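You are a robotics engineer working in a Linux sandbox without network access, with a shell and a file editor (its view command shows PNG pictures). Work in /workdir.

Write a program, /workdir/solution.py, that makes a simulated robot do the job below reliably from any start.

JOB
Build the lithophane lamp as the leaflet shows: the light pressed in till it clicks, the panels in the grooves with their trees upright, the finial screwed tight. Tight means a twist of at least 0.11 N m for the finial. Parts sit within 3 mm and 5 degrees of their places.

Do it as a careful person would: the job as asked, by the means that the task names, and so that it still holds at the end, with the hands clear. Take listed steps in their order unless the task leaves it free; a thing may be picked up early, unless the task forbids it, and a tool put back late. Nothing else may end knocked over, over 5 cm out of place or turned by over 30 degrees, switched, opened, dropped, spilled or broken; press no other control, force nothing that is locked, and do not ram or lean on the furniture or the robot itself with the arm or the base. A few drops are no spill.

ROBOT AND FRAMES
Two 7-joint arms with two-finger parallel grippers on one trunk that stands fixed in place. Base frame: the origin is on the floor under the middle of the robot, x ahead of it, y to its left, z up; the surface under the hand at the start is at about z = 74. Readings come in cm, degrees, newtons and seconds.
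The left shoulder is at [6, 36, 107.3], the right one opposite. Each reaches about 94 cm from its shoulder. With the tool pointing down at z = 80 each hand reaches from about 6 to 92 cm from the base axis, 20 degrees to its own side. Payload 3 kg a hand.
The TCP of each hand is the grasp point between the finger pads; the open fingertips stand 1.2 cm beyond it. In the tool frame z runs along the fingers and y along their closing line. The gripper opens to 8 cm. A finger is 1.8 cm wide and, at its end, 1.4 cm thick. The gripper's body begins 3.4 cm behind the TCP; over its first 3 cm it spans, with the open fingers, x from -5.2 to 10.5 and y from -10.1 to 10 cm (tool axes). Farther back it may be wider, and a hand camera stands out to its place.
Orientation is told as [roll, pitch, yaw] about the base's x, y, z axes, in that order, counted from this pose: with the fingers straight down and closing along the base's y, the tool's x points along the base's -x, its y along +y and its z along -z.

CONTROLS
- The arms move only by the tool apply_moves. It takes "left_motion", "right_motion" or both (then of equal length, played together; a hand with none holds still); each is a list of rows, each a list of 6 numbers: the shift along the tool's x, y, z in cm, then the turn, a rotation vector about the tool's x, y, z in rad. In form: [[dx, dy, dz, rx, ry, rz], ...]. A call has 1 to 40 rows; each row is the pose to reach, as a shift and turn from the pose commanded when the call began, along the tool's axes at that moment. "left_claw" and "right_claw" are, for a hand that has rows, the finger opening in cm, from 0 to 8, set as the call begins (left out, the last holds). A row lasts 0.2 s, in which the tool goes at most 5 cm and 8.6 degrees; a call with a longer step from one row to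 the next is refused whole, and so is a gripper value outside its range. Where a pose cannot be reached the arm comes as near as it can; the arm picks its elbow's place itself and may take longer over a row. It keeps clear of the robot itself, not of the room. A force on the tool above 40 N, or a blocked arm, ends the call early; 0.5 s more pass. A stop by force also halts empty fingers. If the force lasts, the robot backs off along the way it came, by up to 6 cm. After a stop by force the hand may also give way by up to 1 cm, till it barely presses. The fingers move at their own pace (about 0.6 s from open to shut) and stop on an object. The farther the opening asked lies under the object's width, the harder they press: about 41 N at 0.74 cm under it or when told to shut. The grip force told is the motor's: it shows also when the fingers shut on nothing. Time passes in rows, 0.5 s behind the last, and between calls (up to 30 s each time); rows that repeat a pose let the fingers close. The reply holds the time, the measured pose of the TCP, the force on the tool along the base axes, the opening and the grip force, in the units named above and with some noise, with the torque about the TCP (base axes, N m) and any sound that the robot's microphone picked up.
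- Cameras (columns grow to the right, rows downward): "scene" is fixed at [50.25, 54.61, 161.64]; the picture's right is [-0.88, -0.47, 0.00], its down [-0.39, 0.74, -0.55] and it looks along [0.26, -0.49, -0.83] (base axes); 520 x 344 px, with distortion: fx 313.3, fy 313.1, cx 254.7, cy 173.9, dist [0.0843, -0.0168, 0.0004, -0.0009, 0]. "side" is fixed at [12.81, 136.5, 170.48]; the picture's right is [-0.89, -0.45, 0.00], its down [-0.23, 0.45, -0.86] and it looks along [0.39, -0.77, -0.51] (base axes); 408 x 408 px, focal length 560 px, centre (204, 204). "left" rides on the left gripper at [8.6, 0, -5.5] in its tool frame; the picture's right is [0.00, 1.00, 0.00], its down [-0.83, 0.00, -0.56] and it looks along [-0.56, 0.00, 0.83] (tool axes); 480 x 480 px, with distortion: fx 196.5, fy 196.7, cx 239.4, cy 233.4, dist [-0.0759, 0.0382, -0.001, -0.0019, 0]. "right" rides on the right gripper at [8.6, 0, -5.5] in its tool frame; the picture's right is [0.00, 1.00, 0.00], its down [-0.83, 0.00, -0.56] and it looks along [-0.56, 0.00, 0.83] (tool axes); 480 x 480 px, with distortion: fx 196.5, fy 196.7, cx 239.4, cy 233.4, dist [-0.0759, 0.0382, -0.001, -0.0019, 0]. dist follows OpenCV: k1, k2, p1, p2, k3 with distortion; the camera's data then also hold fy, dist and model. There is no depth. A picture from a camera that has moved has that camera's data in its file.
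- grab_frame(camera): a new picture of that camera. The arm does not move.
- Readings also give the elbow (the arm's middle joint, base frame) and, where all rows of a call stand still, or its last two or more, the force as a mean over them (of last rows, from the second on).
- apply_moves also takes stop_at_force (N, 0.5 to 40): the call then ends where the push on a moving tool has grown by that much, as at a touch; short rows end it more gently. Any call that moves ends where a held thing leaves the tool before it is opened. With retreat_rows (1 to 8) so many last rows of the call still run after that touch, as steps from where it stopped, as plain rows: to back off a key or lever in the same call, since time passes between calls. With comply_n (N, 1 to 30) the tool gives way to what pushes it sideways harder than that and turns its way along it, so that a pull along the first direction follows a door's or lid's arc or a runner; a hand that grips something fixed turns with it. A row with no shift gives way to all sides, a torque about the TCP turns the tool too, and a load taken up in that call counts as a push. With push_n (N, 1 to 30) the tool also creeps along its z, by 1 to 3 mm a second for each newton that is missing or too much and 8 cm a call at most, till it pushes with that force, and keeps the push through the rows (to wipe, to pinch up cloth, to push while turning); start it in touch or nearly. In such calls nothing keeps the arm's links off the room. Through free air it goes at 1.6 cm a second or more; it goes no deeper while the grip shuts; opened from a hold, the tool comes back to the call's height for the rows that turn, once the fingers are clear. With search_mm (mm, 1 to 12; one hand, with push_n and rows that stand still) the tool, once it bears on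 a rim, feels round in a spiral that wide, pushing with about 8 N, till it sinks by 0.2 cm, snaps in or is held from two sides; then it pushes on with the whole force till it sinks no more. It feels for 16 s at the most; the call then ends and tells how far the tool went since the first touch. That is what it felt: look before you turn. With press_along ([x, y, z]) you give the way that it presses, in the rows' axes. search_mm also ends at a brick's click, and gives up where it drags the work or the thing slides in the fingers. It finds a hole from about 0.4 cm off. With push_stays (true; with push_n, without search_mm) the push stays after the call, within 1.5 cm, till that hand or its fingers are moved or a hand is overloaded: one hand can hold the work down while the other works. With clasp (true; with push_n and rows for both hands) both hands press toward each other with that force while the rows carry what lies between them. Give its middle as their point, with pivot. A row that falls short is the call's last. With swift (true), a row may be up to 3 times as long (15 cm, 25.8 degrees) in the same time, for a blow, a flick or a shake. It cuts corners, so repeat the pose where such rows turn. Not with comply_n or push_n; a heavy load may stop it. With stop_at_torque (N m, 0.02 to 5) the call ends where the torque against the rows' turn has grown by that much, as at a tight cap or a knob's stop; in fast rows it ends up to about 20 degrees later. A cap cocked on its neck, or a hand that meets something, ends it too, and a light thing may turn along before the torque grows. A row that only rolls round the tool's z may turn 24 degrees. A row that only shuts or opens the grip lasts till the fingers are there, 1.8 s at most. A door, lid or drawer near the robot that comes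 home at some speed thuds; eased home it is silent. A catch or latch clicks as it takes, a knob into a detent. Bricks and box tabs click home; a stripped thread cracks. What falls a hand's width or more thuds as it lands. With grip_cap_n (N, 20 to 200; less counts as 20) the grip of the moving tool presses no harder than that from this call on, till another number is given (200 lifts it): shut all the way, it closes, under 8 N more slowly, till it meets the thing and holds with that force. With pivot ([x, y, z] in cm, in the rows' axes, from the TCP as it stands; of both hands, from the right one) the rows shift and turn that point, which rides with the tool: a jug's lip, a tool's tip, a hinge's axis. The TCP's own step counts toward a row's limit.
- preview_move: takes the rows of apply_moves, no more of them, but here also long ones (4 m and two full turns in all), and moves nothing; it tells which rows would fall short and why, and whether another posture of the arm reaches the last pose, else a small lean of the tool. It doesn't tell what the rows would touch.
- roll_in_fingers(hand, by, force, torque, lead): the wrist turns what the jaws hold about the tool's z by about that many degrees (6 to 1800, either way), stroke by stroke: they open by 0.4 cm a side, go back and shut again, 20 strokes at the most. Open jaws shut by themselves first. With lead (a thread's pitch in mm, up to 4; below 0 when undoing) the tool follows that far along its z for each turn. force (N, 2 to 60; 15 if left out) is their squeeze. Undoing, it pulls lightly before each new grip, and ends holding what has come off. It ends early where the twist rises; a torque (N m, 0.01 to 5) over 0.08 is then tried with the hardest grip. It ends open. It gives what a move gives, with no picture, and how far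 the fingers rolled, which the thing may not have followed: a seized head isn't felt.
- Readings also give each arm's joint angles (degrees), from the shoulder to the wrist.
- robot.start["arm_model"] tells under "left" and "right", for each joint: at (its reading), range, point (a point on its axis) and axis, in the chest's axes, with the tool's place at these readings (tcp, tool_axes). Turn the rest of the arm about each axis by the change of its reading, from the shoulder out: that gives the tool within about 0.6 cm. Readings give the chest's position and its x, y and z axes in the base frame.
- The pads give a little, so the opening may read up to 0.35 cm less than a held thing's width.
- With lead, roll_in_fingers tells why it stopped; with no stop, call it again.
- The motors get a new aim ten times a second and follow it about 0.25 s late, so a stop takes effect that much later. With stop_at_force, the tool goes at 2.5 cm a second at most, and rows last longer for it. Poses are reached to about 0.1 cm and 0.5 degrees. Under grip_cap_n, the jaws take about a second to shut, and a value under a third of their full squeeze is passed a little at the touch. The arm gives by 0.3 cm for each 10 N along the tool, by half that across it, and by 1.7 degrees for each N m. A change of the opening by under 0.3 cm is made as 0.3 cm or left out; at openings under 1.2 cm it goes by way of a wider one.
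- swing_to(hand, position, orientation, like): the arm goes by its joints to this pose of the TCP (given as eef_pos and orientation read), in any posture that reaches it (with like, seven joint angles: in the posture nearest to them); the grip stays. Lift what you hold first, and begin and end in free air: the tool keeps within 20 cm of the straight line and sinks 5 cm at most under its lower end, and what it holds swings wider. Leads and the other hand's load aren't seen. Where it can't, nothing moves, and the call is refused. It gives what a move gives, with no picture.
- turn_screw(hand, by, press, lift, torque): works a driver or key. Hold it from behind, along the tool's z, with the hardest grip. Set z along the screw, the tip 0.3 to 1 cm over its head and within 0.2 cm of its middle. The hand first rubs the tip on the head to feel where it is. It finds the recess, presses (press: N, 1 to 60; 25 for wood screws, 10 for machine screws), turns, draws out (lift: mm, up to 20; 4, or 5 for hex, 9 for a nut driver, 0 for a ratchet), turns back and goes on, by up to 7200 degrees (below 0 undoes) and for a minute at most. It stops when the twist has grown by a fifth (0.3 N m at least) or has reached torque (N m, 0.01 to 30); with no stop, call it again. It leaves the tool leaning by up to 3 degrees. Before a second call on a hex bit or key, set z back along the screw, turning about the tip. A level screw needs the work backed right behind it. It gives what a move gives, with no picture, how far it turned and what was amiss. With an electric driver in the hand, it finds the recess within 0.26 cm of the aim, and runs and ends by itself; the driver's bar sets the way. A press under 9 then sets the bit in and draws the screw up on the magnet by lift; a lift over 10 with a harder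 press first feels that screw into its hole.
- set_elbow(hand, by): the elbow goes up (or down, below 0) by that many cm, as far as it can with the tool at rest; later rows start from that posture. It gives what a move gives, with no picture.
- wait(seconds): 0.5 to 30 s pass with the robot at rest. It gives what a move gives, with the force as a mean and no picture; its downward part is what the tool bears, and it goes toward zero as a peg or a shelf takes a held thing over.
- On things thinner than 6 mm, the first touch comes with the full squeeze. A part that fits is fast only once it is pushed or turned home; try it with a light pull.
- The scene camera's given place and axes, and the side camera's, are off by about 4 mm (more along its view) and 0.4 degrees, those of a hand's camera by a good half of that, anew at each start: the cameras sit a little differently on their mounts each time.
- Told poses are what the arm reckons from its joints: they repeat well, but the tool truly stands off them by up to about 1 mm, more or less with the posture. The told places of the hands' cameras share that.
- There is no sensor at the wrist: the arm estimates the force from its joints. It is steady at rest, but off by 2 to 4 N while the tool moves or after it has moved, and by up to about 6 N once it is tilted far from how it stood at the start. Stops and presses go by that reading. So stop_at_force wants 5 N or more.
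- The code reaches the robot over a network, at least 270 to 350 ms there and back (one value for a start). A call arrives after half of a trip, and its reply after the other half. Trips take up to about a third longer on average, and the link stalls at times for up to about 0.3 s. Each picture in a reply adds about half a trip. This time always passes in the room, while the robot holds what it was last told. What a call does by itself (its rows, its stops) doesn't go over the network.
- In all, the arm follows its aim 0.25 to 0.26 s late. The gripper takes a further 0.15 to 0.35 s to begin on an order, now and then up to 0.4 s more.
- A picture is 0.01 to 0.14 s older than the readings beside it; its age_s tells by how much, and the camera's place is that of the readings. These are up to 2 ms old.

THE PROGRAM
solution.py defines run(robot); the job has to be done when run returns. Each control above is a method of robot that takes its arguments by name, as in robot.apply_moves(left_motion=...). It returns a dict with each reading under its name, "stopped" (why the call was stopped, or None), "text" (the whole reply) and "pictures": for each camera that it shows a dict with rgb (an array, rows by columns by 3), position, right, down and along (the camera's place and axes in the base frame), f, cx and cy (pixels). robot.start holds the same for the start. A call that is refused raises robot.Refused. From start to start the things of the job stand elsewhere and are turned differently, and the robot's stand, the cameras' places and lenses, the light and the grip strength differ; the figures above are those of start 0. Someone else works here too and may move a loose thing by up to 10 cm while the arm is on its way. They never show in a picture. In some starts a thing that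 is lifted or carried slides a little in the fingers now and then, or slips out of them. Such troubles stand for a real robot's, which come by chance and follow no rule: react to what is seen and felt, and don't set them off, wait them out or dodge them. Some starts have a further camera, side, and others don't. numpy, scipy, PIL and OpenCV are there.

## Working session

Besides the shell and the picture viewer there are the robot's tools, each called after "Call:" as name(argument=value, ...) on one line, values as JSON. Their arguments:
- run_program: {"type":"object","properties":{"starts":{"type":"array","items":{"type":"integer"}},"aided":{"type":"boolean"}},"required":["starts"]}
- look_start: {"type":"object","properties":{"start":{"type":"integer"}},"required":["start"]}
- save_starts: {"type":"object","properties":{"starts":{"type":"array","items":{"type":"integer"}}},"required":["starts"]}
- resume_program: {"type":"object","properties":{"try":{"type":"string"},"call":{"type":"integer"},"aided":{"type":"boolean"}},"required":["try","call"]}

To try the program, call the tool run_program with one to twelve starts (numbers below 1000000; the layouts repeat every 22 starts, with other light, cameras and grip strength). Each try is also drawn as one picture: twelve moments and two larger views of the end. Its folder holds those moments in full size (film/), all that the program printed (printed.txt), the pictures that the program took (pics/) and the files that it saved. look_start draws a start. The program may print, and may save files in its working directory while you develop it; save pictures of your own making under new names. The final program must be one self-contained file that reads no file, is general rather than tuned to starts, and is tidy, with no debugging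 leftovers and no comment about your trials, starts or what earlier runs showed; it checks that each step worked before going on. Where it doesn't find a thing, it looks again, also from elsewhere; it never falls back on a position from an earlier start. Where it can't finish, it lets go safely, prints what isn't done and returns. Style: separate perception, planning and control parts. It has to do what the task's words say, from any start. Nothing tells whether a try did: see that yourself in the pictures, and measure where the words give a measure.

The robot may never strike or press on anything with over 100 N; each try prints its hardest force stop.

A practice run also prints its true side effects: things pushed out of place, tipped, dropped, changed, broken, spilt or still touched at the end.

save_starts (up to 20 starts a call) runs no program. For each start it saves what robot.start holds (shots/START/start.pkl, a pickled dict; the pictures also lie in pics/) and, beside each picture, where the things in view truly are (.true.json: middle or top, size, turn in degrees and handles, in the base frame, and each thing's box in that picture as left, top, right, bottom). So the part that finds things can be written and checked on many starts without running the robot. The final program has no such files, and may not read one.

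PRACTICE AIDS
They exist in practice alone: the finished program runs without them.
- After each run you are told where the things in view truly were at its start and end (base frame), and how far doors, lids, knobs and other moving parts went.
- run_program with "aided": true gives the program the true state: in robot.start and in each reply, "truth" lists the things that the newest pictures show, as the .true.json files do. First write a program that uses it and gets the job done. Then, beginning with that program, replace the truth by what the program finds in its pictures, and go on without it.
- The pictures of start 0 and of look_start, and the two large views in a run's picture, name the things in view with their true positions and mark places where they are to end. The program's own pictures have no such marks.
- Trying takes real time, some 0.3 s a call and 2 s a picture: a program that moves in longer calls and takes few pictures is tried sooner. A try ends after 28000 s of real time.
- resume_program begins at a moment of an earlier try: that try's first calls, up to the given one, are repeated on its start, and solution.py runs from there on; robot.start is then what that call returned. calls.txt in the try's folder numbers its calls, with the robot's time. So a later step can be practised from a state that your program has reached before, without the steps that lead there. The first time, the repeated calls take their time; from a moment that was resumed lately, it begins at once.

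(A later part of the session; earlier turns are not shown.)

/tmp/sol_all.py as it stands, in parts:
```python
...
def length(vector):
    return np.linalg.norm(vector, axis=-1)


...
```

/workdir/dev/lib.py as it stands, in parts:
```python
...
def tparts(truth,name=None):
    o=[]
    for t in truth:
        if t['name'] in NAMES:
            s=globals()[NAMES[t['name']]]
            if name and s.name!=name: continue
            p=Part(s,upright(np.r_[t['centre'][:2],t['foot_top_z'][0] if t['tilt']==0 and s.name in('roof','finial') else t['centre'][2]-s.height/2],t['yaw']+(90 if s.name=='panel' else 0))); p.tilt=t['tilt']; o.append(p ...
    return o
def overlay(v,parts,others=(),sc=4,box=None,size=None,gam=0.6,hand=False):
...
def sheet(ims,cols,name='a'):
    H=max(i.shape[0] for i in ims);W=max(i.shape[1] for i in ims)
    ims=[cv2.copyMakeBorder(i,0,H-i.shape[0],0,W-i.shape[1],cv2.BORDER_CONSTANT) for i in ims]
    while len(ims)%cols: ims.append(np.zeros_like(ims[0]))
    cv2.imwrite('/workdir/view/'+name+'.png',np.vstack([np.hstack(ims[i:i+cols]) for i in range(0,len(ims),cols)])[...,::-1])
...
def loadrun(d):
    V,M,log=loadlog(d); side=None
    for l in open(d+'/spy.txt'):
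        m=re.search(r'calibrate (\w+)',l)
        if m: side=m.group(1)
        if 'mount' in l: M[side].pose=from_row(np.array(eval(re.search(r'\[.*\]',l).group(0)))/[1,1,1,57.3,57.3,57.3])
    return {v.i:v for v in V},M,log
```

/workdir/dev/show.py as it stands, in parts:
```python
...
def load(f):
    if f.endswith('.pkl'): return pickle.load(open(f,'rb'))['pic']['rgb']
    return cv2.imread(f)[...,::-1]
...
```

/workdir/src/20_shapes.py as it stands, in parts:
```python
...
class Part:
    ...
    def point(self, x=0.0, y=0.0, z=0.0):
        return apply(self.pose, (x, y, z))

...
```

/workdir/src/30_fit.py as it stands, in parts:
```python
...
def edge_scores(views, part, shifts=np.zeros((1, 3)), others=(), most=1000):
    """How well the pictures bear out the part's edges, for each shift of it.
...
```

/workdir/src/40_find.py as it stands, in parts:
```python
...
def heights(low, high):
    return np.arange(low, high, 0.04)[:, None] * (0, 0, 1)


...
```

```bash
cd /workdir && cat dev/spy.py dev/rec.py dev/summ.py dev/mk.sh dev/sp.sh dev/ed.py dev/lib.py
```

```text
# ---- development: estimates against truth ----
import time as _time
np.set_printoptions(precision=2,suppress=True,linewidth=200)
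_N={'base':'lamp base','light':'puck light','post':'grooved post','panel':'picture panel','roof':'lamp roof','finial':'finial'}
_out=open('spy.txt','w')
def _say(*a):
    t=[o['time_s'] for n,k,o in REC.log if isinstance(o,dict) and 'time_s' in o][-1]
    print(len(REC.log)-1,t,*a,file=_out,flush=True)
def _cmp(p):
    o=REC.log[-1][2]; c=p.point(z=p.shape.height/2); T=[t for t in (o.get('truth') or []) if t['name']==_N[p.shape.name]]
    s='%s %s s%.2f c%.2f'%(p.shape.name,c,p.support,getattr(p,'colour',0))
    if T:
        t=min(T,key=lambda t:length(t['centre']-c)); s+=' err %s yaw %.1f lean %.1f/%s'%(c-t['centre'],wrap(yaw_of(p.pose)-t['yaw'],90) if p.shape.symmetry else 0,lean_of(p.pose),t['tilt'])
    return s
def _note(self,*a):
    b=[]
    for x in a:
        if isinstance(x,Part): x=_cmp(x)
        elif isinstance(x,dict): x=[l for l in x['text'].split('\n') if not l.startswith(('left_','right_','chest','time_s','left joints','right joints'))]
        elif isinstance(x,np.ndarray) and x.shape==(4,4): x=to_row(relative(x,self.arm.pose))
        elif isinstance(x,float): x=round(x,3)
        b.append(x)
    _say('##',*b)
Job.note=_note
_fit=fit
def fit(views,free,*a,**k):
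    _fit(views,free,*a,**k)
    for p in free:
        _say('   ',_cmp(p) if isinstance(p,Part) else ('mount',to_row(p.pose)*[1,1,1,57.3,57.3,57.3]))
def _wrap(name):
    f=getattr(Job,name)
    def g(self,*a,**k):
        _say(name,*[x.name if isinstance(x,Shape) else x for x in a if isinstance(x,(Shape,str,tuple,int))]); return f(self,*a,**k)
    setattr(Job,name,g)
for _n in ('calibrate','inspect','pick','watch_held','insert','sweep'): _wrap(_n)
_call=Link.call
def _c(self,control,**k):
    o=_call(self,control,**k)
    if o['stopped'] or o.get('heard') or 'reach' in o['text']:
        h='left' if 'left_motion' in k or k.get('hand')=='left' else 'right'
        _say('  !',o[h+'_eef_pos'],o[h+'_force'],(o['stopped'] or '')[15:90],o.get('heard') or '','REACH'*('reach' in o['text']))
    return o
Link.call=_c

# ---- development wrapper: records every call ----
import pickle as _pk, traceback as _tb
_run = run
class _Rec:
    def __init__(s, r): s.r=r; s.start=r.start; s.Refused=r.Refused; s.log=[('start',{},{k:v for k,v in r.start.items() if k not in('pictures',)})]
    def __getattr__(s, n):
        def f(**k):
            try: o=getattr(s.r,n)(**k)
            except s.Refused as e: s.log.append((n,k,str(e))); print('REFUSED',n,str(e)[:200]); raise
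            s.log.append((n,k,o)); return o
        return f
def run(robot):
    global REC
    REC=_Rec(robot)
    try: _run(REC)
    except Exception: print(_tb.format_exc()[-700:])
    finally: _pk.dump(REC.log,open('log.pkl','wb'))
import sys,re,pickle,numpy as np
# one short summary for each run folder
for d in sys.argv[1:]:
    L=open(d+'/spy.txt').read().split('\n')
    g=lambda k:[l.split('## '+k)[1].split() for l in L if '## '+k in l]
    print(d[5:],'sunk',' '.join('%.1f'%float(x[0]) for x in g('sunk')),'| chk',' '.join('%.2f'%float(x[-1]) for x in g('check')).replace('0.','.'),'| twist',*[x[0] for x in g('twist')],'| rolls',len(g('roll')),'| touch',sum('as was asked' in l for l in L),'reach',sum('REACH' in l for l in L),'thud',sum('thud' in l for l in L))
    for l in L:
        if '## trouble' in l: print('     ',l[:150])
    log=pickle.load(open(d+'/log.pkl','rb')); T=[o['truth'] for n,k,o in log if isinstance(o,dict) and o.get('truth')]
    if T:
        T=T[-1]; b=[t for t in T if t['name']=='lamp base']
        if b:
            b=b[0]; a=np.radians(b['yaw']); R=np.array([[np.cos(a),np.sin(a)],[-np.sin(a),np.cos(a)]]); o={}
            for t in T:
                z={'grooved post':80.2,'picture panel':80.4,'lamp roof':86.85,'finial':89.87,'puck light':76.2}.get(t['name'])
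                if z:
                    q=R@(np.array(t['centre'])-b['centre'])[:2]; e=np.linalg.norm([*(q-np.round(q/4.05).clip(-1,1)*4.05),t['centre'][2]-z])
                    o.setdefault(t['name'].split()[-1],[]).append((e,abs((t['yaw']-b['yaw']+45)%90-45) if z in(80.2,80.4,86.85) else 0,t['tilt']))
            print('      true:',*['%s%d %.2f/%d/%d'%(k,len(v),*np.max(v,0)) for k,v in o.items()])
cd /workdir && cat src/[0-8]*.py $1 dev/spy.py dev/rec.py > solution.py && python -c "import ast;ast.parse(open('solution.py').read())"
# usage: sp.sh rundir from-pattern [n]
awk "/$2/{p=1} p" $1/spy.txt | tr -s ' ' | sed -E 's/\(.* hand\): the force on the tool changed by as much as was asked.{0,6}/TOUCH/; s/\[ /[/g; s/ \]/]/g; s/^([0-9]+) [0-9.]+/\1/' | cut -c1-220 | head -${3:-1000}
def sub(f,*pairs):
    f='/workdir/'+f; s=open(f).read()
    for a,b in zip(pairs[::2],pairs[1::2]):
        assert s.count(a)==1,(s.count(a),a)
        s=s.replace(a,b)
    open(f,'w').write(s)
def between(f,a,b,new):
    f='/workdir/'+f; s=open(f).read(); i=s.index(a); j=s.index(b,i+1) if b else len(s)
    open(f,'w').write(s[:i]+new+s[j:])
import glob,pickle,sys,types,os
import numpy as np, cv2
np.set_printoptions(precision=3,suppress=True,linewidth=170)
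src=''.join(open(f).read() for f in sorted(glob.glob('/workdir/src/[0-8]*.py')))
open('/tmp/sol_all.py','w').write(src)
exec(compile(src,'/tmp/sol_all.py','exec'),globals())
def oldview(f,mounts):
    d=pickle.load(open(f,'rb')); r=d['read']; p=d['pic']
    h=min(('left','right'),key=lambda h:abs(np.linalg.norm(np.array(r[h+'_eef_pos'])-p['position'])-10.2))
    T=shift(*r[h+'_eef_pos'])@turn('xyz',r[h+'_orientation'])@TOOL_DOWN
    v=View(p,mounts[h],Part(hand_shape(r[h+'_finger_gap']),T)); v.truth=d['truth']; v.h=h; v.name=os.path.basename(f)
    return v
NAMES={'lamp base':'BASE','puck light':'LIGHT','grooved post':'POST','picture panel':'PANEL','lamp roof':'ROOF','finial':'FINIAL'}
def tparts(truth,name=None):
    o=[]
    for t in truth:
        if t['name'] in NAMES:
            s=globals()[NAMES[t['name']]]
            if name and s.name!=name: continue
            p=Part(s,upright(np.r_[t['centre'][:2],t['foot_top_z'][0] if t['tilt']==0 and s.name in('roof','finial') else t['centre'][2]-s.height/2],t['yaw']+(90 if s.name=='panel' else 0))); p.tilt=t['tilt']; o.append(p)
    return o
def overlay(v,parts,others=(),sc=4,box=None,size=None,gam=0.6,hand=False):
    E=[v.edges(p,[*parts,*others]) for p in parts]
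    P=np.vstack([v.project(e[0]) for e in E])
    if box is None:
        if len(P)==0: box=(0,0,480,480)
        else:
            lo,hi=P.min(0),P.max(0); c=(lo+hi)/2; r=min(240,max(hi-lo)/2+12); c=np.clip(c,r,480-r); box=[int(c[0]-r),int(c[1]-r),int(c[0]-r)+int(2*r),int(c[1]-r)+int(2*r)]
    if size: sc=size/(box[2]-box[0])
    im=(255*np.clip(v.image[box[1]:box[3],box[0]:box[2]]/255,0,1)**gam).astype(np.uint8)
    im=cv2.resize(im,(round(im.shape[1]*sc),round(im.shape[0]*sc)),interpolation=cv2.INTER_CUBIC)
    for e in E:
        if not len(e[0]): continue
        off,cl=v.match(v.project(e[0]),e[1])
        for u,o,c in zip(v.project(e[0]),off,cl):
            q=((u-box[:2]+.5)*sc-.5)
            cv2.circle(im,(int(round(q[0])),int(round(q[1]))),1,(0,255,0) if c*np.exp(-o*o)>.4 else (255,0,0),-1)
    if hand:
        g=np.stack(np.meshgrid(np.arange(-30,30,.25),np.arange(-30,30,.25),[20]),-1).reshape(-1,3); g=apply(v.pose,g)
        for u in v.project(g[v.hand.hides(g,place(v.pose))]):
            q=((u-box[:2]+.5)*sc-.5); cv2.circle(im,(int(q[0]),int(q[1])),0,(0,0,255),-1)
    return np.ascontiguousarray(im[::-1,::-1])
def sheet(ims,cols,name='a'):
    H=max(i.shape[0] for i in ims);W=max(i.shape[1] for i in ims)
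    ims=[cv2.copyMakeBorder(i,0,H-i.shape[0],0,W-i.shape[1],cv2.BORDER_CONSTANT) for i in ims]
    while len(ims)%cols: ims.append(np.zeros_like(ims[0]))
    cv2.imwrite('/workdir/view/'+name+'.png',np.vstack([np.hstack(ims[i:i+cols]) for i in range(0,len(ims),cols)])[...,::-1])
def row(p):
    r=to_row(p); return np.r_[r[:3],np.degrees(r[3:])]
import inspect
def tune(builder,sets,keys,rounds=3,step=0.04,refit=None,start=None):
    """sets: list of (views, part, others). Coordinate search on the builder's keyword dims."""
    D={k:v.default for k,v in inspect.signature(builder).parameters.items()}; D.update(start or {})
    def score(D):
        sh=builder(**D); a=b=0
        for V,p,o in sets:
            q=Part(sh,p.pose)
            for v in V:
                P,n,d=v.edges(q,o)
                if len(P):
                    off,c=v.match(v.project(P),n); a+=np.sum(d*c*np.exp(-off**2)); b+=d.sum()
        return a/b
    for r in range(rounds):
        for k in keys:
            xs=np.arange(-2,3)*step; s=[score({**D,k:D[k]+x}) for x in xs]; i=int(np.argmax(s))
            dx=xs[i]
            if 0<i<4: dx+=step*0.5*(s[i+1]-s[i-1])/(2*s[i]-s[i+1]-s[i-1]+1e-12)
            D[k]=round(float(D[k]+dx),3)
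        sh=builder(**D)
        for V,p,o in sets: p.shape=sh
        if refit: refit()
        print(round(score(D),3),{k:D[k] for k in keys},flush=True)
    return D
def load13(i):
    M={'left':Mount(),'right':Mount()}
    V={int(os.path.basename(f)[:2]):oldview(f,M) for f in sorted(glob.glob(f'/workdir/runs/013_start{i}/*.pkl'))}
    b=tparts(V[4].truth,'base')[0]; l=tparts(V[4].truth,'light')[0]
    R=8
    posts=tparts(V[29].truth,'post')
    fit([V[k] for k in (6,9,12,15,18,21,24,27,29)],{b:spread(.02,.02,.01,.05,.05,.5),M['right']:spread(.25,.25,.3,.2,.2,.2)},[l]+posts,R)
    b.support0=b.support
    fit([V[4]],{b:spread(.01,.01,.01,.05,.05,.1),M['left']:spread(.25,.25,.3,.2,.2,.2)},[l],R)
    return V,M,b,l
def loadlog(d,M=None):
    log=pickle.load(open(d+'/log.pkl','rb')); M=M or {'left':Mount(),'right':Mount()}; V=[]; r=None
    for i,(n,k,o) in enumerate(log):
        if not isinstance(o,dict): continue
        if 'left_eef_pos' in o: r=o
        if n=='grab_frame' and k['camera'] in M:
            h=k['camera']; T=shift(*r[h+'_eef_pos'])@turn('xyz',r[h+'_orientation'])@TOOL_DOWN
            v=View(o['pictures'][h],M[h],Part(hand_shape(r[h+'_finger_gap']),T)); v.truth=o.get('truth'); v.h=h; v.i=i; v.t=r['time_s']; v.gap=r[h+'_finger_gap']; V.append(v)
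    return V,M,log
import re
def loadrun(d):
    V,M,log=loadlog(d); side=None
    for l in open(d+'/spy.txt'):
        m=re.search(r'calibrate (\w+)',l)
        if m: side=m.group(1)
        if 'mount' in l: M[side].pose=from_row(np.array(eval(re.search(r'\[.*\]',l).group(0)))/[1,1,1,57.3,57.3,57.3])
    return {v.i:v for v in V},M,log
```

```bash
cd /workdir && ls runs/018_start1 && grep -n "screw the finial" runs/018_start1/spy.txt | head; tail -n 90 runs/018_start1/spy.txt | cut -c1-260
```

```text
calls.txt
film
film.png
log.pkl
pics
printed.txt
solution.py
spy.txt
301:366 985.8 ## trouble screw the finial tight the finial does not sit in its place
310:404 1061.1 ## trouble screw the finial tight the finial is not where it was
318:435 1120.3 ## trouble screw the finial tight the finial is not where it was
326:466 1180.7 ## trouble screw the finial tight the finial is not where it was
301 635.4     light [55.96  3.78 76.2 ] s0.00 c0.72 err [ 0.06 -0.02  0.  ] yaw 0.0 lean 0.2/0
301 635.4     post [60.05  7.79 80.26] s0.26 c0.36 err [ 0.05 -0.01  0.06] yaw 0.9 lean 0.3/0
301 635.4     post [59.96 -0.33 80.27] s0.00 c0.55 err [ 0.16 -0.13  0.07] yaw 0.2 lean 0.1/0
301 635.4     post [51.93 -0.16 80.24] s0.27 c0.48 err [ 0.03 -0.06  0.04] yaw -0.5 lean 0.5/0
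301 635.4     post [52.    7.95 80.23] s0.26 c0.60 err [0.   0.05 0.03] yaw 0.6 lean 0.3/0
301 635.4     panel [59.98  3.75 80.45] s0.00 c0.70 err [ 0.08 -0.05  0.05] yaw 0.8 lean 0.1/0
301 635.4     panel [56.08  7.96 80.4 ] s0.29 c0.66 err [ 0.08  0.06 -0.  ] yaw 0.5 lean 0.2/0
301 635.4     panel [56.   -0.3  80.43] s0.00 c0.64 err [ 0.1  -0.1   0.03] yaw 0.4 lean 0.1/0
301 635.4     panel [51.85  3.94 80.37] s0.20 c0.54 err [-0.05  0.04 -0.03] yaw 0.9 lean 0.5/0
301 635.4     roof [56.    3.8  86.84] s0.33 c0.48 err [ 0.   -0.   -0.06] yaw 0.5 lean 0.2/0
301 635.4 ## check roof [56.    3.8  86.84] s0.33 c0.48 err [ 0.   -0.   -0.06] yaw 0.5 lean 0.2/0 0.049
301 635.4 pick finial
306 646.4     finial [75.56 27.5  76.1 ] s0.22 c0.82 err [ 0.06 -0.    0.  ] yaw 0.0 lean 0.0/0
311 658.2 insert (0, 0)
312 662.0 watch_held
313 662.0     finial [55.92  3.87 93.02] s0.24 c0.72 err [ 0.02 -0.03  0.02] yaw 0.0 lean 0.3/0
313 662.0     base [55.86  3.34 75.17] s0.27 c0.00 err [-0.04 -0.46 -0.03] yaw 0.9 lean 0.1/0
314 665.0 ## aim finial [55.86  3.32 90.72] s0.00 c0.00 err [ 0.06  0.02 -0.48] yaw 0.0 lean 0.1/0
315 667.2   ! [55.94, 3.26, 90.56] [0.3, -2.0, 0.0] 7 (left hand): the force on the tool changed by as much as was asked; the c  
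315 667.2 watch_held
316 667.2     finial [55.87  3.31 90.8 ] s0.22 c0.63 err [ 0.07  0.01 -0.  ] yaw 0.0 lean 0.5/0
316 667.2 ## sunk -0.08
317 690.7   ! [56.0, 3.38, 90.19] [2.1, -1.7, 0.0] n nothing thud 
318 690.7     finial [55.85  3.3  90.34] s0.03 c0.61 err [ 1.35 16.8  15.04] yaw 0.0 lean 0.7/90
318 690.7 ## roll the grip shut on nothing
320 737.5   ! [55.67, 3.36, 90.29] [0.7, -1.9, 0.2] rd, or the strokes slip, at about 0.13 N m  
321 737.5     finial [55.83  3.31 90.34] s0.05 c0.61 err [ 1.33 16.81 15.04] yaw 0.0 lean 0.9/90
321 737.5 ## roll it turns too hard, or the strokes slip, at about 0.13 N m
324 783.8     finial [55.84  3.32 89.75] s0.01 c0.61 err [ 1.34 16.82 14.45] yaw 0.0 lean 0.8/90
324 783.8 ## roll None
328 827.8     finial [55.82  3.32 89.22] s0.13 c0.61 err [ 1.32 16.82 13.92] yaw 0.0 lean 1.0/90
328 827.8 ## roll None
332 877.8     finial [55.81  3.31 89.  ] s0.05 c0.61 err [ 1.31 16.81 13.7 ] yaw 0.0 lean 1.0/90
332 877.8 ## roll None
336 927.4     finial [55.79  3.31 89.01] s0.01 c0.61 err [ 1.29 16.81 13.71] yaw 0.0 lean 1.1/90
336 927.4 ## roll None
339 937.7   ! [55.91, 3.27, 89.73] [2.0, -2.0, -0.1] ut, and hold nothing  
340 937.7     finial [55.79  3.31 88.41] s0.08 c0.61 err [ 1.29 16.81 13.11] yaw 0.0 lean 1.2/90
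340 937.7 ## roll the jaws are shut, and hold nothing
342 942.0   ! [55.97, 3.1, 89.69] [0.2, -1.7, 0.6] ut, and hold nothing  
343 942.0     finial [55.78  3.31 88.12] s0.10 c0.61 err [ 1.28 16.81 12.82] yaw 0.0 lean 1.3/90
343 942.0 ## roll the jaws are shut, and hold nothing
345 946.3   ! [55.99, 3.21, 89.71] [-0.9, -1.2, 2.5] ut, and hold nothing  
346 946.3     finial [55.78  3.32 88.11] s0.07 c0.61 err [ 1.28 16.82 12.81] yaw 0.0 lean 1.3/90
346 946.3 ## roll the jaws are shut, and hold nothing
348 950.6   ! [55.93, 3.16, 89.7] [1.4, -1.3, -1.4] ut, and hold nothing  
349 950.6     finial [55.77  3.33 88.09] s0.07 c0.61 err [ 1.27 16.83 12.79] yaw 0.0 lean 1.5/90
349 950.6 ## roll the jaws are shut, and hold nothing
355 964.0 ## twist 0.14
360 976.1 ## twist 0.38
360 976.1 inspect
366 985.8     base [56.    3.81 75.19] s0.12 c0.00 err [ 0.1   0.01 -0.01] yaw 0.8 lean 0.1/0
366 985.8     light [55.97  3.78 76.22] s0.00 c0.72 err [ 0.07 -0.02  0.02] yaw 0.0 lean 0.2/0
366 985.8     post [60.1   7.76 80.28] s0.24 c0.36 err [0.1  0.06 0.08] yaw 2.2 lean 0.4/0
366 985.8     post [59.93 -0.37 80.29] s0.00 c0.55 err [ 0.23 -0.07  0.09] yaw 1.7 lean 0.2/0
366 985.8     post [51.9  -0.07 80.27] s0.25 c0.48 err [ 0.2  -0.07  0.07] yaw -0.5 lean 0.5/0
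366 985.8     post [52.06  8.04 80.25] s0.26 c0.60 err [0.06 0.04 0.05] yaw 0.6 lean 0.4/0
366 985.8     panel [59.99  3.72 80.48] s0.00 c0.70 err [0.09 0.02 0.08] yaw 1.3 lean 0.1/0
366 985.8     panel [56.06  7.94 80.44] s0.25 c0.66 err [0.06 0.14 0.04] yaw 0.2 lean 0.3/0
366 985.8     panel [55.96 -0.31 80.46] s0.00 c0.64 err [ 0.26 -0.21  0.06] yaw 1.9 lean 0.1/0
366 985.8     panel [51.85  4.03 80.41] s0.20 c0.54 err [-0.05  0.03  0.01] yaw 1.5 lean 0.5/0
366 985.8     roof [55.94  3.9  86.87] s0.34 c0.52 err [ 0.04 -0.    0.07] yaw 0.7 lean 0.2/0
366 985.8     finial [55.96  3.84 89.84] s0.02 c0.61 err [ 1.46 17.34 14.54] yaw 0.0 lean 0.2/90
366 985.8 ## check finial [55.96  3.84 89.84] s0.02 c0.61 err [ 1.46 17.34 14.54] yaw 0.0 lean 0.2/90 0.029
366 985.8 ## trouble screw the finial tight the finial does not sit in its place
366 985.8 pick finial
366 985.8 sweep left 80
372 999.0 sweep right 80
379 1013.3 sweep left 66
386 1026.5 sweep right 66
393 1039.8     finial [ 54.27 -14.57  76.15] s0.14 c0.00 err [-0.23 -1.07  0.85] yaw 0.0 lean 0.0/90
398 1049.8     finial [ 54.29 -14.55  76.02] s0.12 c0.70 err [-0.21 -1.05  0.72] yaw 0.0 lean 0.0/90
398 1049.8 sweep right
404 1061.1 ## trouble screw the finial tight the finial is not where it was
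404 1061.1 pick finial
404 1061.1 sweep right 80
410 1071.9 sweep left 80
417 1085.7 sweep right 66
424 1099.0     finial [ 54.29 -14.47  76.15] s0.14 c0.00 err [-0.21 -0.97  0.85] yaw 0.0 lean 0.0/90
429 1108.8     finial [ 54.3  -14.52  75.96] s0.12 c0.73 err [-0.2  -1.02  0.66] yaw 0.0 lean 0.0/90
429 1108.8 sweep right
435 1120.3 ## trouble screw the finial tight the finial is not where it was
435 1120.3 pick finial
435 1120.3 sweep right 80
441 1131.1 sweep left 80
448 1145.1 sweep right 66
455 1158.5     finial [ 54.3  -14.43  76.15] s0.14 c0.00 err [-0.2  -0.93  0.85] yaw 0.0 lean 0.0/90
460 1169.0     finial [ 54.41 -14.39  76.09] s0.08 c0.74 err [-0.09 -0.89  0.79] yaw 0.0 lean 0.0/90
460 1169.0 sweep right
466 1180.7 ## trouble screw the finial tight the finial is not where it was
```

```bash
cd /workdir && cat > /tmp/c1.py <<'E'
import pickle,sys,numpy as np
for d in sys.argv[1:]:
    log=pickle.load(open(d+'/log.pkl','rb'))
    print(d)
    for i,(n,k,o) in enumerate(log):
        if n=='apply_moves' and k.get('stop_at_force')==28:
            h='left' if 'left_motion' in k else 'right'
            for j in (i-1,i,i+1):
                n,k,o=log[j]
                print(j,len(k[h+'_motion']),o[h+'_eef_pos'],o[h+'_orientation'],o[h+'_force'],o[h+'_finger_gap'],(o['stopped'] or '')[:20],o.get('heard'))
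            T=[o['truth'] for n,k,o in log[:i] if isinstance(o,dict) and o.get('truth')][-1]
            print([ (t['name'],t['centre']) for t in T if t['name'] in('puck light','lamp base')])
E
python /tmp/c1.py runs/018_start5 runs/018_start1 runs/018_start6 runs/018_start14
```

```text
runs/018_start5
60 7 [78.0, 6.96, 78.8] [0.0, 0.0, -45.0] [0.4, 1.4, 1.4] 0.0  None
61 20 [78.07, 6.96, 78.49] [0.1, -0.1, -45.0] [-7.8, 4.4, 21.5] 0.0  None
62 4 [77.89, 6.89, 79.31] [0.0, 0.0, -45.0] [-0.7, 0.0, -0.9] 0.0  None
[('lamp base', [78.0, 6.9, 75.2]), ('puck light', [78.0, 7.0, 76.3])]
65 8 [78.01, 6.92, 78.86] [0.0, 0.0, -45.0] [0.0, 1.9, 2.1] 0.0  None
66 21 [78.13, 6.93, 78.49] [0.1, -0.1, -45.1] [-8.7, 4.4, 23.6] 0.0  None
67 4 [77.82, 6.95, 79.34] [0.0, 0.0, -45.0] [-0.4, 1.1, -0.7] 0.0  None
[('lamp base', [78.0, 6.9, 75.2]), ('puck light', [78.0, 6.9, 76.3])]
70 7 [78.0, 6.92, 78.8] [0.0, 0.0, -45.0] [-1.1, -0.3, 1.0] 0.0  None
71 20 [78.12, 6.9, 78.48] [-0.1, 0.2, -45.0] [-8.1, 3.2, 22.1] 0.0  None
72 4 [77.82, 6.96, 79.33] [0.1, -0.1, -45.0] [0.1, 0.4, -1.6] 0.0  None
[('lamp base', [78.0, 6.9, 75.2]), ('puck light', [78.0, 7.0, 76.3])]
75 8 [78.0, 6.91, 78.81] [0.1, -0.1, -45.1] [0.0, 0.7, 1.6] 0.0  None
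76 20 [78.13, 6.87, 78.47] [0.0, 0.1, -45.0] [-6.9, 3.5, 20.2] 0.0  None
77 4 [77.79, 6.95, 79.4] [-0.1, 0.2, -45.0] [-0.6, -0.8, -1.2] 0.0  None
[('lamp base', [78.0, 6.9, 75.2]), ('puck light', [78.0, 7.0, 76.3])]
runs/018_start1
60 7 [79.85, 11.31, 78.66] [-0.2, 0.0, -30.0] [0.1, -2.3, -0.3] 0.0  None
61 20 [79.89, 11.37, 78.49] [0.1, -0.2, -30.0] [-12.4, 4.4, 22.3] 0.0  snap
62 3 [79.73, 11.31, 79.08] [0.0, 0.0, -30.0] [-1.4, -1.3, -1.2] 0.0  None
[('lamp base', [79.8, 11.3, 75.2]), ('puck light', [79.8, 11.3, 76.3])]
runs/018_start6
60 8 [80.54, 12.61, 78.76] [0.2, 0.0, -29.9] [-2.4, 0.2, 1.3] 0.0  None
61 20 [80.64, 12.63, 78.47] [0.1, 0.1, -29.9] [-1.8, -0.9, 1.8] 0.0 stopped in row 20 (l snap
62 4 [80.52, 12.53, 80.54] [0.2, 0.0, -29.9] [-0.7, -0.3, 0.2] 0.0  None
[('lamp base', [80.5, 12.5, 75.2]), ('puck light', [80.5, 12.6, 76.3])]
runs/018_start14
60 7 [79.54, 12.98, 78.75] [-0.2, 0.0, -30.2] [-1.4, -0.9, 0.0] 0.0  None
61 20 [79.57, 12.97, 78.52] [0.0, -0.1, -30.2] [-10.0, 6.8, 20.9] 0.0  snap
62 4 [79.49, 12.91, 79.24] [0.0, 0.1, -29.7] [0.9, 2.3, -1.7] 0.0  None
[('lamp base', [79.5, 13.0, 75.2]), ('puck light', [79.5, 12.9, 76.3])]
```

```bash
cd /workdir && grep -n "insert (-1, 1)" runs/018_start6/spy.txt; sh dev/sp.sh runs/018_start6 "insert .-1, 1" 75 | grep -v "watch_held"
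```

```text
129:174 368.4 insert (-1, 1)
177:205 418.9 insert (-1, 1)
174 insert (-1, 1)
176 post [51.85 7.88 83.8] s0.39 c0.44 err [0.05 -0.02 0.1] yaw -0.4 lean 0.6/1
176 base [55.97 3.91 75.22] s0.39 c0.00 err [-0.03 -0.09 0.02] yaw -0.2 lean 0.1/0
177 ## aim post [51.93 7.96 81.44] s0.00 c0.00 err [0.03 0.06 -0.46] yaw -0.2 lean 0.1/0
179 post [51.91 7.88 80.82] s0.40 c0.60 err [0.01 -0.12 0.62] yaw -0.1 lean 0.4/0
179 ## sunk 0.613
181 post [51.93 7.83 82.19] s0.39 c0.58 err [0.03 -0.07 0.29] yaw 0.2 lean 0.3/0
181 base [55.97 3.9 75.19] s0.39 c0.00 err [-0.03 -0.1 -0.01] yaw -0.1 lean 0.1/0
182 ## aim post [51.94 7.94 81.4] s0.00 c0.00 err [0.04 -0.06 -0.2] yaw -0.1 lean 0.1/0
184 post [51.91 7.9 80.83] s0.39 c0.59 err [0.01 -0.2 0.63] yaw 0.0 lean 0.1/0
184 ## sunk 0.577
186 post [51.91 7.89 81.87] s0.39 c0.58 err [0.01 -0.11 0.37] yaw -0.1 lean 0.1/0
186 base [55.94 3.91 75.2] s0.39 c0.00 err [-0.06 -0.09 0.] yaw -0.0 lean 0.2/0
187 ## aim post [51.9 8.07 81.42] s0.00 c0.00 err [0. -0.13 -0.08] yaw -0.0 lean 0.2/0
188 ! [51.9, 8.15, 83.99] [-0.3, -0.3, 0.3] 12 TOUCH
189 post [51.9 7.99 80.96] s0.38 c0.60 err [0. -0.11 0.76] yaw -0.0 lean 0.1/0
189 ## sunk 0.459
191 post [51.91 7.96 82.03] s0.38 c0.57 err [0.01 -0.14 0.33] yaw -0.0 lean 0.2/0
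191 base [55.91 3.95 75.22] s0.39 c0.00 err [-0.09 -0.15 0.02] yaw -0.3 lean 0.2/0
192 ## aim post [51.89 7.88 81.44] s0.00 c0.00 err [-0.01 -0.12 -0.16] yaw -0.3 lean 0.2/0
193 ! [51.94, 8.07, 83.99] [0.2, -0.6, -0.7] 12 TOUCH
194 post [51.9 7.9 80.94] s0.39 c0.59 err [-0. -0.2 0.74] yaw -0.0 lean 0.4/0
194 ## sunk 0.507
196 post [51.89 7.88 82.08] s0.38 c0.56 err [-0.01 -0.22 0.38] yaw 0.0 lean 0.3/0
196 base [55.89 3.93 75.22] s0.38 c0.00 err [-0.01 -0.17 0.02] yaw -0.2 lean 0.3/0
197 ## aim post [51.74 7.97 81.45] s0.00 c0.00 err [-0.06 -0.13 -0.15] yaw -0.2 lean 0.3/0
198 ! [51.76, 8.11, 84.0] [1.4, -1.2, -0.5] 13 TOUCH
199 post [51.76 7.93 80.92] s0.38 c0.59 err [-0.04 -0.17 0.72] yaw 0.2 lean 0.3/0
199 ## sunk 0.525
201 post [51.74 7.94 82.05] s0.37 c0.57 err [-0.06 -0.16 0.35] yaw 0.2 lean 0.2/0
201 base [55.78 3.99 75.23] s0.38 c0.00 err [-0.02 -0.11 0.03] yaw -0.7 lean 0.3/0
202 ## aim post [51.84 8. 81.46] s0.00 c0.00 err [0.04 -0.2 -0.14] yaw 0.3 lean 0.3/0
203 ! [51.86, 8.13, 83.99] [0.2, -1.3, -0.2] 12 TOUCH
204 post [51.83 7.96 80.92] s0.39 c0.59 err [0.03 -0.14 0.72] yaw 0.2 lean 0.2/0
204 ## sunk 0.541
205 ## trouble put in post 4 the post does not go in
205 insert (-1, 1)
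208 post [51.76 7.98 83.28] s0.30 c0.57 err [-0.14 -0.02 0.38] yaw -0.3 lean 0.6/1
208 base [55.82 4.04 75.19] s0.33 c0.00 err [0.02 -0.06 -0.01] yaw -0.7 lean 0.3/0
209 ## aim post [51.76 8.05 81.42] s0.00 c0.00 err [-0.14 -0.05 -0.18] yaw 0.3 lean 0.3/0
210 ! [51.93, 8.11, 83.98] [0.3, -0.4, 0.2] 13 TOUCH
211 post [51.8 8.08 80.32] s0.29 c0.60 err [-0.1 -0.02 0.12] yaw 0.3 lean 0.3/0
211 ## sunk 1.095
212 inspect
218 base [55.87 4.13 75.17] s0.27 c0.00 err [-0.03 0.03 -0.03] yaw -0.2 lean 0.3/0
218 light [55.88 4.12 76.18] s0.25 c0.68 err [-0.02 0.02 -0.02] yaw 0.0 lean 0.4/0
218 post [59.92 8.15 80.23] s0.26 c0.42 err [0.02 -0.05 0.03] yaw -0.1 lean 0.1/0
218 post [59.91 0.03 80.23] s0.29 c0.59 err [0.01 -0.07 0.03] yaw 0.2 lean 0.1/0
218 post [51.81 0.04 80.22] s0.30 c0.51 err [-0.09 -0.06 0.02] yaw -0.3 lean 0.1/0
218 post [51.88 8.15 80.24] s0.29 c0.60 err [-0.02 0.05 0.04] yaw -0.4 lean 0.1/0
218 ## check post [51.88 8.15 80.24] s0.29 c0.60 err [-0.02 0.05 0.04] yaw -0.4 lean 0.1/0 0.075
218 pick panel
223 panel [73.32 -9.02 78.6] s0.31 c0.69 err [0.02 -0.02 0.] yaw -0.6 lean 0.1/0
228 insert (1, 0)
230 panel [59.83 4.01 91.] s0.36 c0.65 err [-0.07 -0.09 0.1] yaw -0.5 lean 0.6/1
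230 base [55.76 4.15 75.18] s0.35 c0.00 err [-0.14 0.05 -0.02] yaw -0.3 lean 0.3/0
231 ## aim panel [59.81 4.08 89.17] s0.00 c0.00 err [-0.19 -0.02 -0.43] yaw -0.3 lean 0.3/0
234 panel [59.81 4.08 82.67] s0.28 c0.66 err [-0.09 -0.02 0.07] yaw -0.3 lean 0.3/0
234 ## sunk 6.502
```

```bash
cd /workdir && cat > /tmp/c2.py <<'E'
exec(open('/workdir/dev/lib.py').read())
V,M,log=loadrun('runs/018_start6')
ims=[]
for i in (176,179,181):
    v=V[i]; P=tparts(v.truth,'post'); p=min(P,key=lambda p:length(p.point()[:2]-v.hand.point()[:2]))
    b=tparts(v.truth,'base')[0]
    ims.append(overlay(v,[p],[b],box=(120,40,360,340),sc=2))
    s=edge_scores([v],p,heights(-1,1),[b]); print(i,np.round(s[::2]*100).astype(int))
sheet(ims,3)
E
python /tmp/c2.py
```

```text
176 [ 0  0  1  0  0 -1  1  3  0  5 10  2  1 11  1 -1 15 -5 -4  2 -4  0  1 -4  1]
179 [ 0  0 -1 -1 -1 -1  0  0 -1 -2  3  0 -1  4  1 -5 10 -1 -4 13 -6  0  4 -3 -2]
181 [ 0  0  3  3 -1  0  0 -4 -6  0 -3 -5  4 17  1 17  4 -4  3 -7 -3  2 -3 -2 -3]
```

View /workdir/view/a.png

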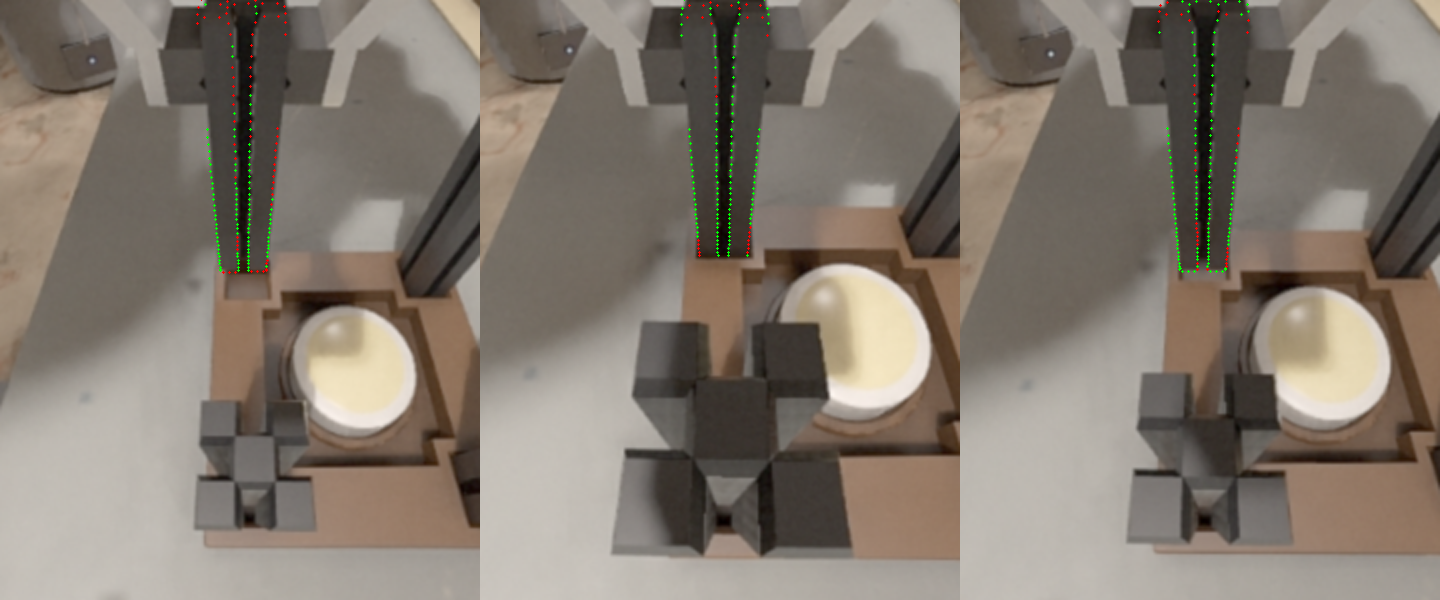

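```bash
cd /workdir && cat > /tmp/c2.py <<'E'
exec(open('/workdir/dev/lib.py').read())
ims=[]
for d in ('runs/018_start6','runs/018_start14','runs/018_start1'):
  V,M,log=loadrun(d)
  I=[i for i,v in V.items() if 1.3<v.gap<2.0]
  for i in (I[0],I[4],I[6]):
    v=V[i]; P=tparts(v.truth,'post'); p=min(P,key=lambda p:length(p.point()[:2]-v.hand.point()[:2]))
    b=tparts(v.truth,'base')[0]
    ims.append(overlay(v,[p],[b],box=(160,260,320,400),sc=2.5,gam=.45))
sheet(ims,3)
E
python /tmp/c2.py
```

```text
(no output)
```

View /workdir/view/a.png

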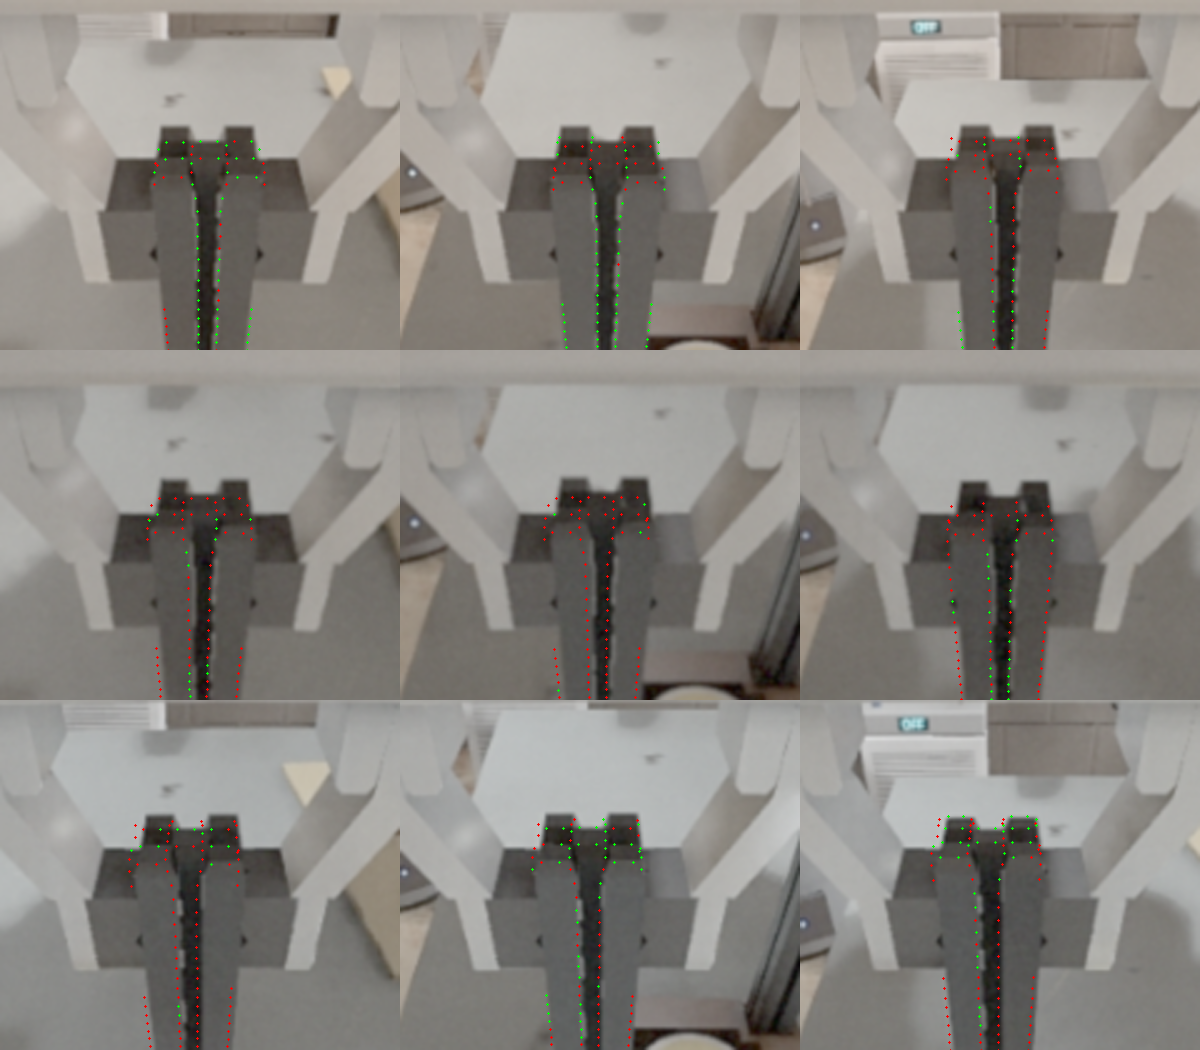

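```bash
cd /workdir && cat > /tmp/c3.py <<'E'
import pickle,sys,numpy as np
for d in sys.argv[1:]:
    log=pickle.load(open(d+'/log.pkl','rb'))
    print(d)
    I=[i for i,(n,k,o) in enumerate(log) if n=='roll_in_fingers']
    h=log[I[0]][1]['hand']
    for j in range(I[0]-2,min(len(log),I[-1]+14)):
        n,k,o=log[j]
        if n=='grab_frame':
            print('   ',j,[(t['name'][-5:],t['centre'],t['yaw']) for t in o['truth'] if t['name'] in('finial','lamp base','lamp roof')]); continue
        if n=='apply_moves' and j<I[-1] and j>I[0]: continue
        x=[l for l in o['text'].split('\n') if not l.startswith(('left_','right_','chest','time_s','left j','right j'))]
        print(j,n[:5],o[h+'_eef_pos'],o[h+'_orientation'][2],o[h+'_force'],o[h+'_torque'][2],o[h+'_finger_gap'],str(x)[:200] if n[0]=='r' else '',o.get('heard') or '')
E
python /tmp/c3.py runs/018_start6 runs/018_start14; grep -h "left the\|trouble" runs/018_start{1,14}/spy.txt | cut -c1-160 | head
```

```text
runs/018_start6
347 apply [55.96, 3.84, 90.63] -44.6 [-0.5, -0.5, -0.1] -0.08 2.38  
    348 [(' base', [55.9, 4.1, 75.2], -90.0), (' roof', [56.0, 4.2, 86.9], -89.0), ('inial', [55.9, 3.9, 90.7], -118.0)]
349 roll_ [55.85, 4.0, 90.6] 135.3 [-0.1, 0.4, 0.3] -0.13 3.7 ['fingers rolled: 540.0', 'strokes: 4'] 
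    350 [(' base', [55.9, 4.1, 75.2], -90.0), (' roof', [55.9, 4.2, 86.8], -90.0), ('inial', [55.9, 4.2, 90.4], 67.0)]
353 roll_ [55.96, 3.96, 90.28] 135.4 [-0.7, 1.7, 1.5] -0.07 3.83 ['fingers rolled: 540.0', 'strokes: 4'] 
    354 [(' base', [55.9, 4.1, 75.2], -90.0), (' roof', [55.9, 4.2, 86.8], -90.0), ('inial', [55.9, 4.2, 90.3], -107.0)]
357 roll_ [55.87, 4.15, 89.98] 135.0 [-0.2, 2.1, -0.6] -0.13 3.85 ['fingers rolled: 540.0', 'strokes: 4'] 
    358 [(' base', [55.9, 4.1, 75.2], -90.0), (' roof', [55.9, 4.2, 86.8], -91.0), ('inial', [55.9, 4.2, 90.1], 77.0)]
361 roll_ [55.88, 4.1, 89.85] 135.4 [-0.1, 1.3, -0.1] -0.04 3.83 ['fingers rolled: 540.0', 'strokes: 4'] 
    362 [(' base', [55.9, 4.1, 75.2], -90.0), (' roof', [55.9, 4.1, 86.9], -92.0), ('inial', [55.9, 4.1, 89.9], -99.0)]
365 roll_ [56.0, 4.03, 89.96] -17.3 [-0.2, -0.3, 0.6] -0.05 3.77 ['fingers rolled: 28.0', 'strokes: 2', 'stopped: the twist at the wrist rose to the torque asked for'] 
    366 [(' base', [55.9, 4.1, 75.2], -90.0), (' roof', [55.9, 4.1, 86.8], -90.0), ('inial', [55.9, 4.1, 89.9], -122.0)]
367 apply [56.03, 4.15, 89.89] -44.9 [-2.3, 1.5, 1.6] -0.02 3.77  
368 apply [56.02, 4.13, 89.89] -44.8 [-2.3, 1.4, 1.6] -0.04 2.38  
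369 apply [56.0, 4.14, 89.93] -50.3 [-2.0, 0.6, 0.0] 0.16 2.38  
370 wait [56.0, 4.14, 89.93] -50.4 [-2.0, 0.6, -0.2] 0.15 2.38  
371 apply [56.0, 4.14, 89.93] -50.6 [-1.5, 0.6, -0.1] -0.01 3.98  
372 wait [56.0, 4.14, 89.93] -50.6 [-1.8, 0.6, -0.1] -0.01 3.98  
373 apply [55.97, 4.16, 95.63] -50.5 [0.3, 0.7, 0.7] -0.11 3.98  
374 apply [55.79, 12.23, 95.68] -89.4 [-0.6, 0.2, 0.4] -0.09 7.97  
    375 [(' base', [55.9, 4.1, 75.2], -90.0), (' roof', [55.9, 4.1, 86.8], -91.0), ('inial', [55.9, 4.1, 89.9], -124.0)]
376 apply [55.8, 12.23, 95.68] -89.4 [-0.8, 0.2, 0.5] -0.08 7.97  
377 apply [47.51, 3.77, 95.72] 0.5 [0.1, 1.4, 1.0] -0.13 7.97  
    378 [(' base', [55.9, 4.1, 75.2], -90.0), (' roof', [55.9, 4.1, 86.8], -91.0), ('inial', [55.9, 4.1, 89.9], -124.0)]
runs/018_start14
325 apply [55.93, 3.87, 90.71] -45.9 [-0.9, 1.1, 0.8] -0.1 2.36  
    326 [(' base', [56.0, 4.0, 75.2], -90.0), (' roof', [56.1, 4.0, 86.9], -90.0), ('inial', [55.9, 3.9, 90.8], -121.0)]
327 roll_ [56.05, 3.88, 90.54] 134.5 [0.7, 1.3, -0.8] -0.11 3.8 ['fingers rolled: 540.0', 'strokes: 4'] 
    328 [(' base', [56.0, 4.0, 75.2], -90.0), (' roof', [56.0, 4.0, 86.8], -90.0), ('inial', [56.0, 4.0, 90.4], 66.0)]
331 roll_ [55.74, 3.84, 90.16] 133.5 [-0.7, 0.9, -0.8] -0.06 3.84 ['fingers rolled: 540.0', 'strokes: 4'] 
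    332 [(' base', [56.0, 4.0, 75.2], -90.0), (' roof', [56.0, 4.0, 86.8], -90.0), ('inial', [56.0, 4.0, 90.3], -107.0)]
335 roll_ [55.84, 4.04, 89.81] 133.7 [1.9, 0.2, 0.4] 0.0 3.84 ['fingers rolled: 540.0', 'strokes: 4'] 
    336 [(' base', [56.0, 4.0, 75.2], -90.0), (' roof', [56.0, 4.0, 86.9], -91.0), ('inial', [56.0, 4.0, 90.1], 79.0)]
339 roll_ [55.84, 3.89, 89.89] 134.2 [0.5, 1.6, -0.9] -0.22 3.8 ['fingers rolled: 540.0', 'strokes: 4'] 
    340 [(' base', [56.0, 4.0, 75.2], -90.0), (' roof', [56.0, 4.0, 86.8], -91.0), ('inial', [56.0, 4.0, 89.9], -93.0)]
343 roll_ [55.96, 4.07, 89.74] -42.6 [0.3, 0.6, 0.1] -0.16 3.76 ['fingers rolled: 42.0', 'strokes: 2', 'stopped: the twist at the wrist rose to the torque asked for'] 
    344 [(' base', [56.0, 4.0, 75.2], -90.0), (' roof', [56.0, 4.0, 86.8], -90.0), ('inial', [56.0, 4.0, 89.9], -149.0)]
345 apply [55.9, 4.08, 90.01] -45.7 [-0.5, 1.9, -1.0] -0.08 3.76  
346 apply [55.88, 4.06, 90.02] -45.7 [-0.4, 1.8, -1.0] -0.08 2.36  
347 apply [55.93, 4.01, 90.04] -51.3 [0.4, 2.8, -1.6] 0.06 2.36  
348 wait [55.93, 4.01, 90.04] -51.3 [0.3, 2.7, -1.7] 0.05 2.36  
349 apply [55.93, 4.01, 90.04] -51.8 [0.3, 2.4, -1.8] -0.16 3.96  
350 wait [55.93, 4.01, 90.04] -51.8 [0.3, 2.4, -1.8] -0.16 3.96  
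351 apply [55.86, 3.99, 95.67] -51.8 [1.3, 0.0, -1.5] -0.24 3.96  
352 apply [55.87, 12.12, 95.64] -90.0 [-0.2, 0.1, -1.7] -0.04 7.96  
    353 [(' base', [56.0, 4.0, 75.2], -90.0), (' roof', [56.0, 4.0, 86.8], -91.0), ('inial', [56.0, 4.0, 89.9], -152.0)]
354 apply [55.87, 12.12, 95.64] -90.0 [-0.3, 0.2, -1.5] -0.04 7.96  
355 apply [47.49, 3.72, 95.66] 0.0 [0.6, 3.7, 0.7] -0.08 7.96  
    356 [(' base', [56.0, 4.0, 75.2], -90.0), (' roof', [56.0, 4.0, 86.8], -91.0), ('inial', [56.0, 4.0, 89.9], -152.0)]
366 985.8 ## trouble screw the finial tight the finial does not sit in its place
404 1061.1 ## trouble screw the finial tight the finial is not where it was
435 1120.3 ## trouble screw the finial tight the finial is not where it was
466 1180.7 ## trouble screw the finial tight the finial is not where it was
```

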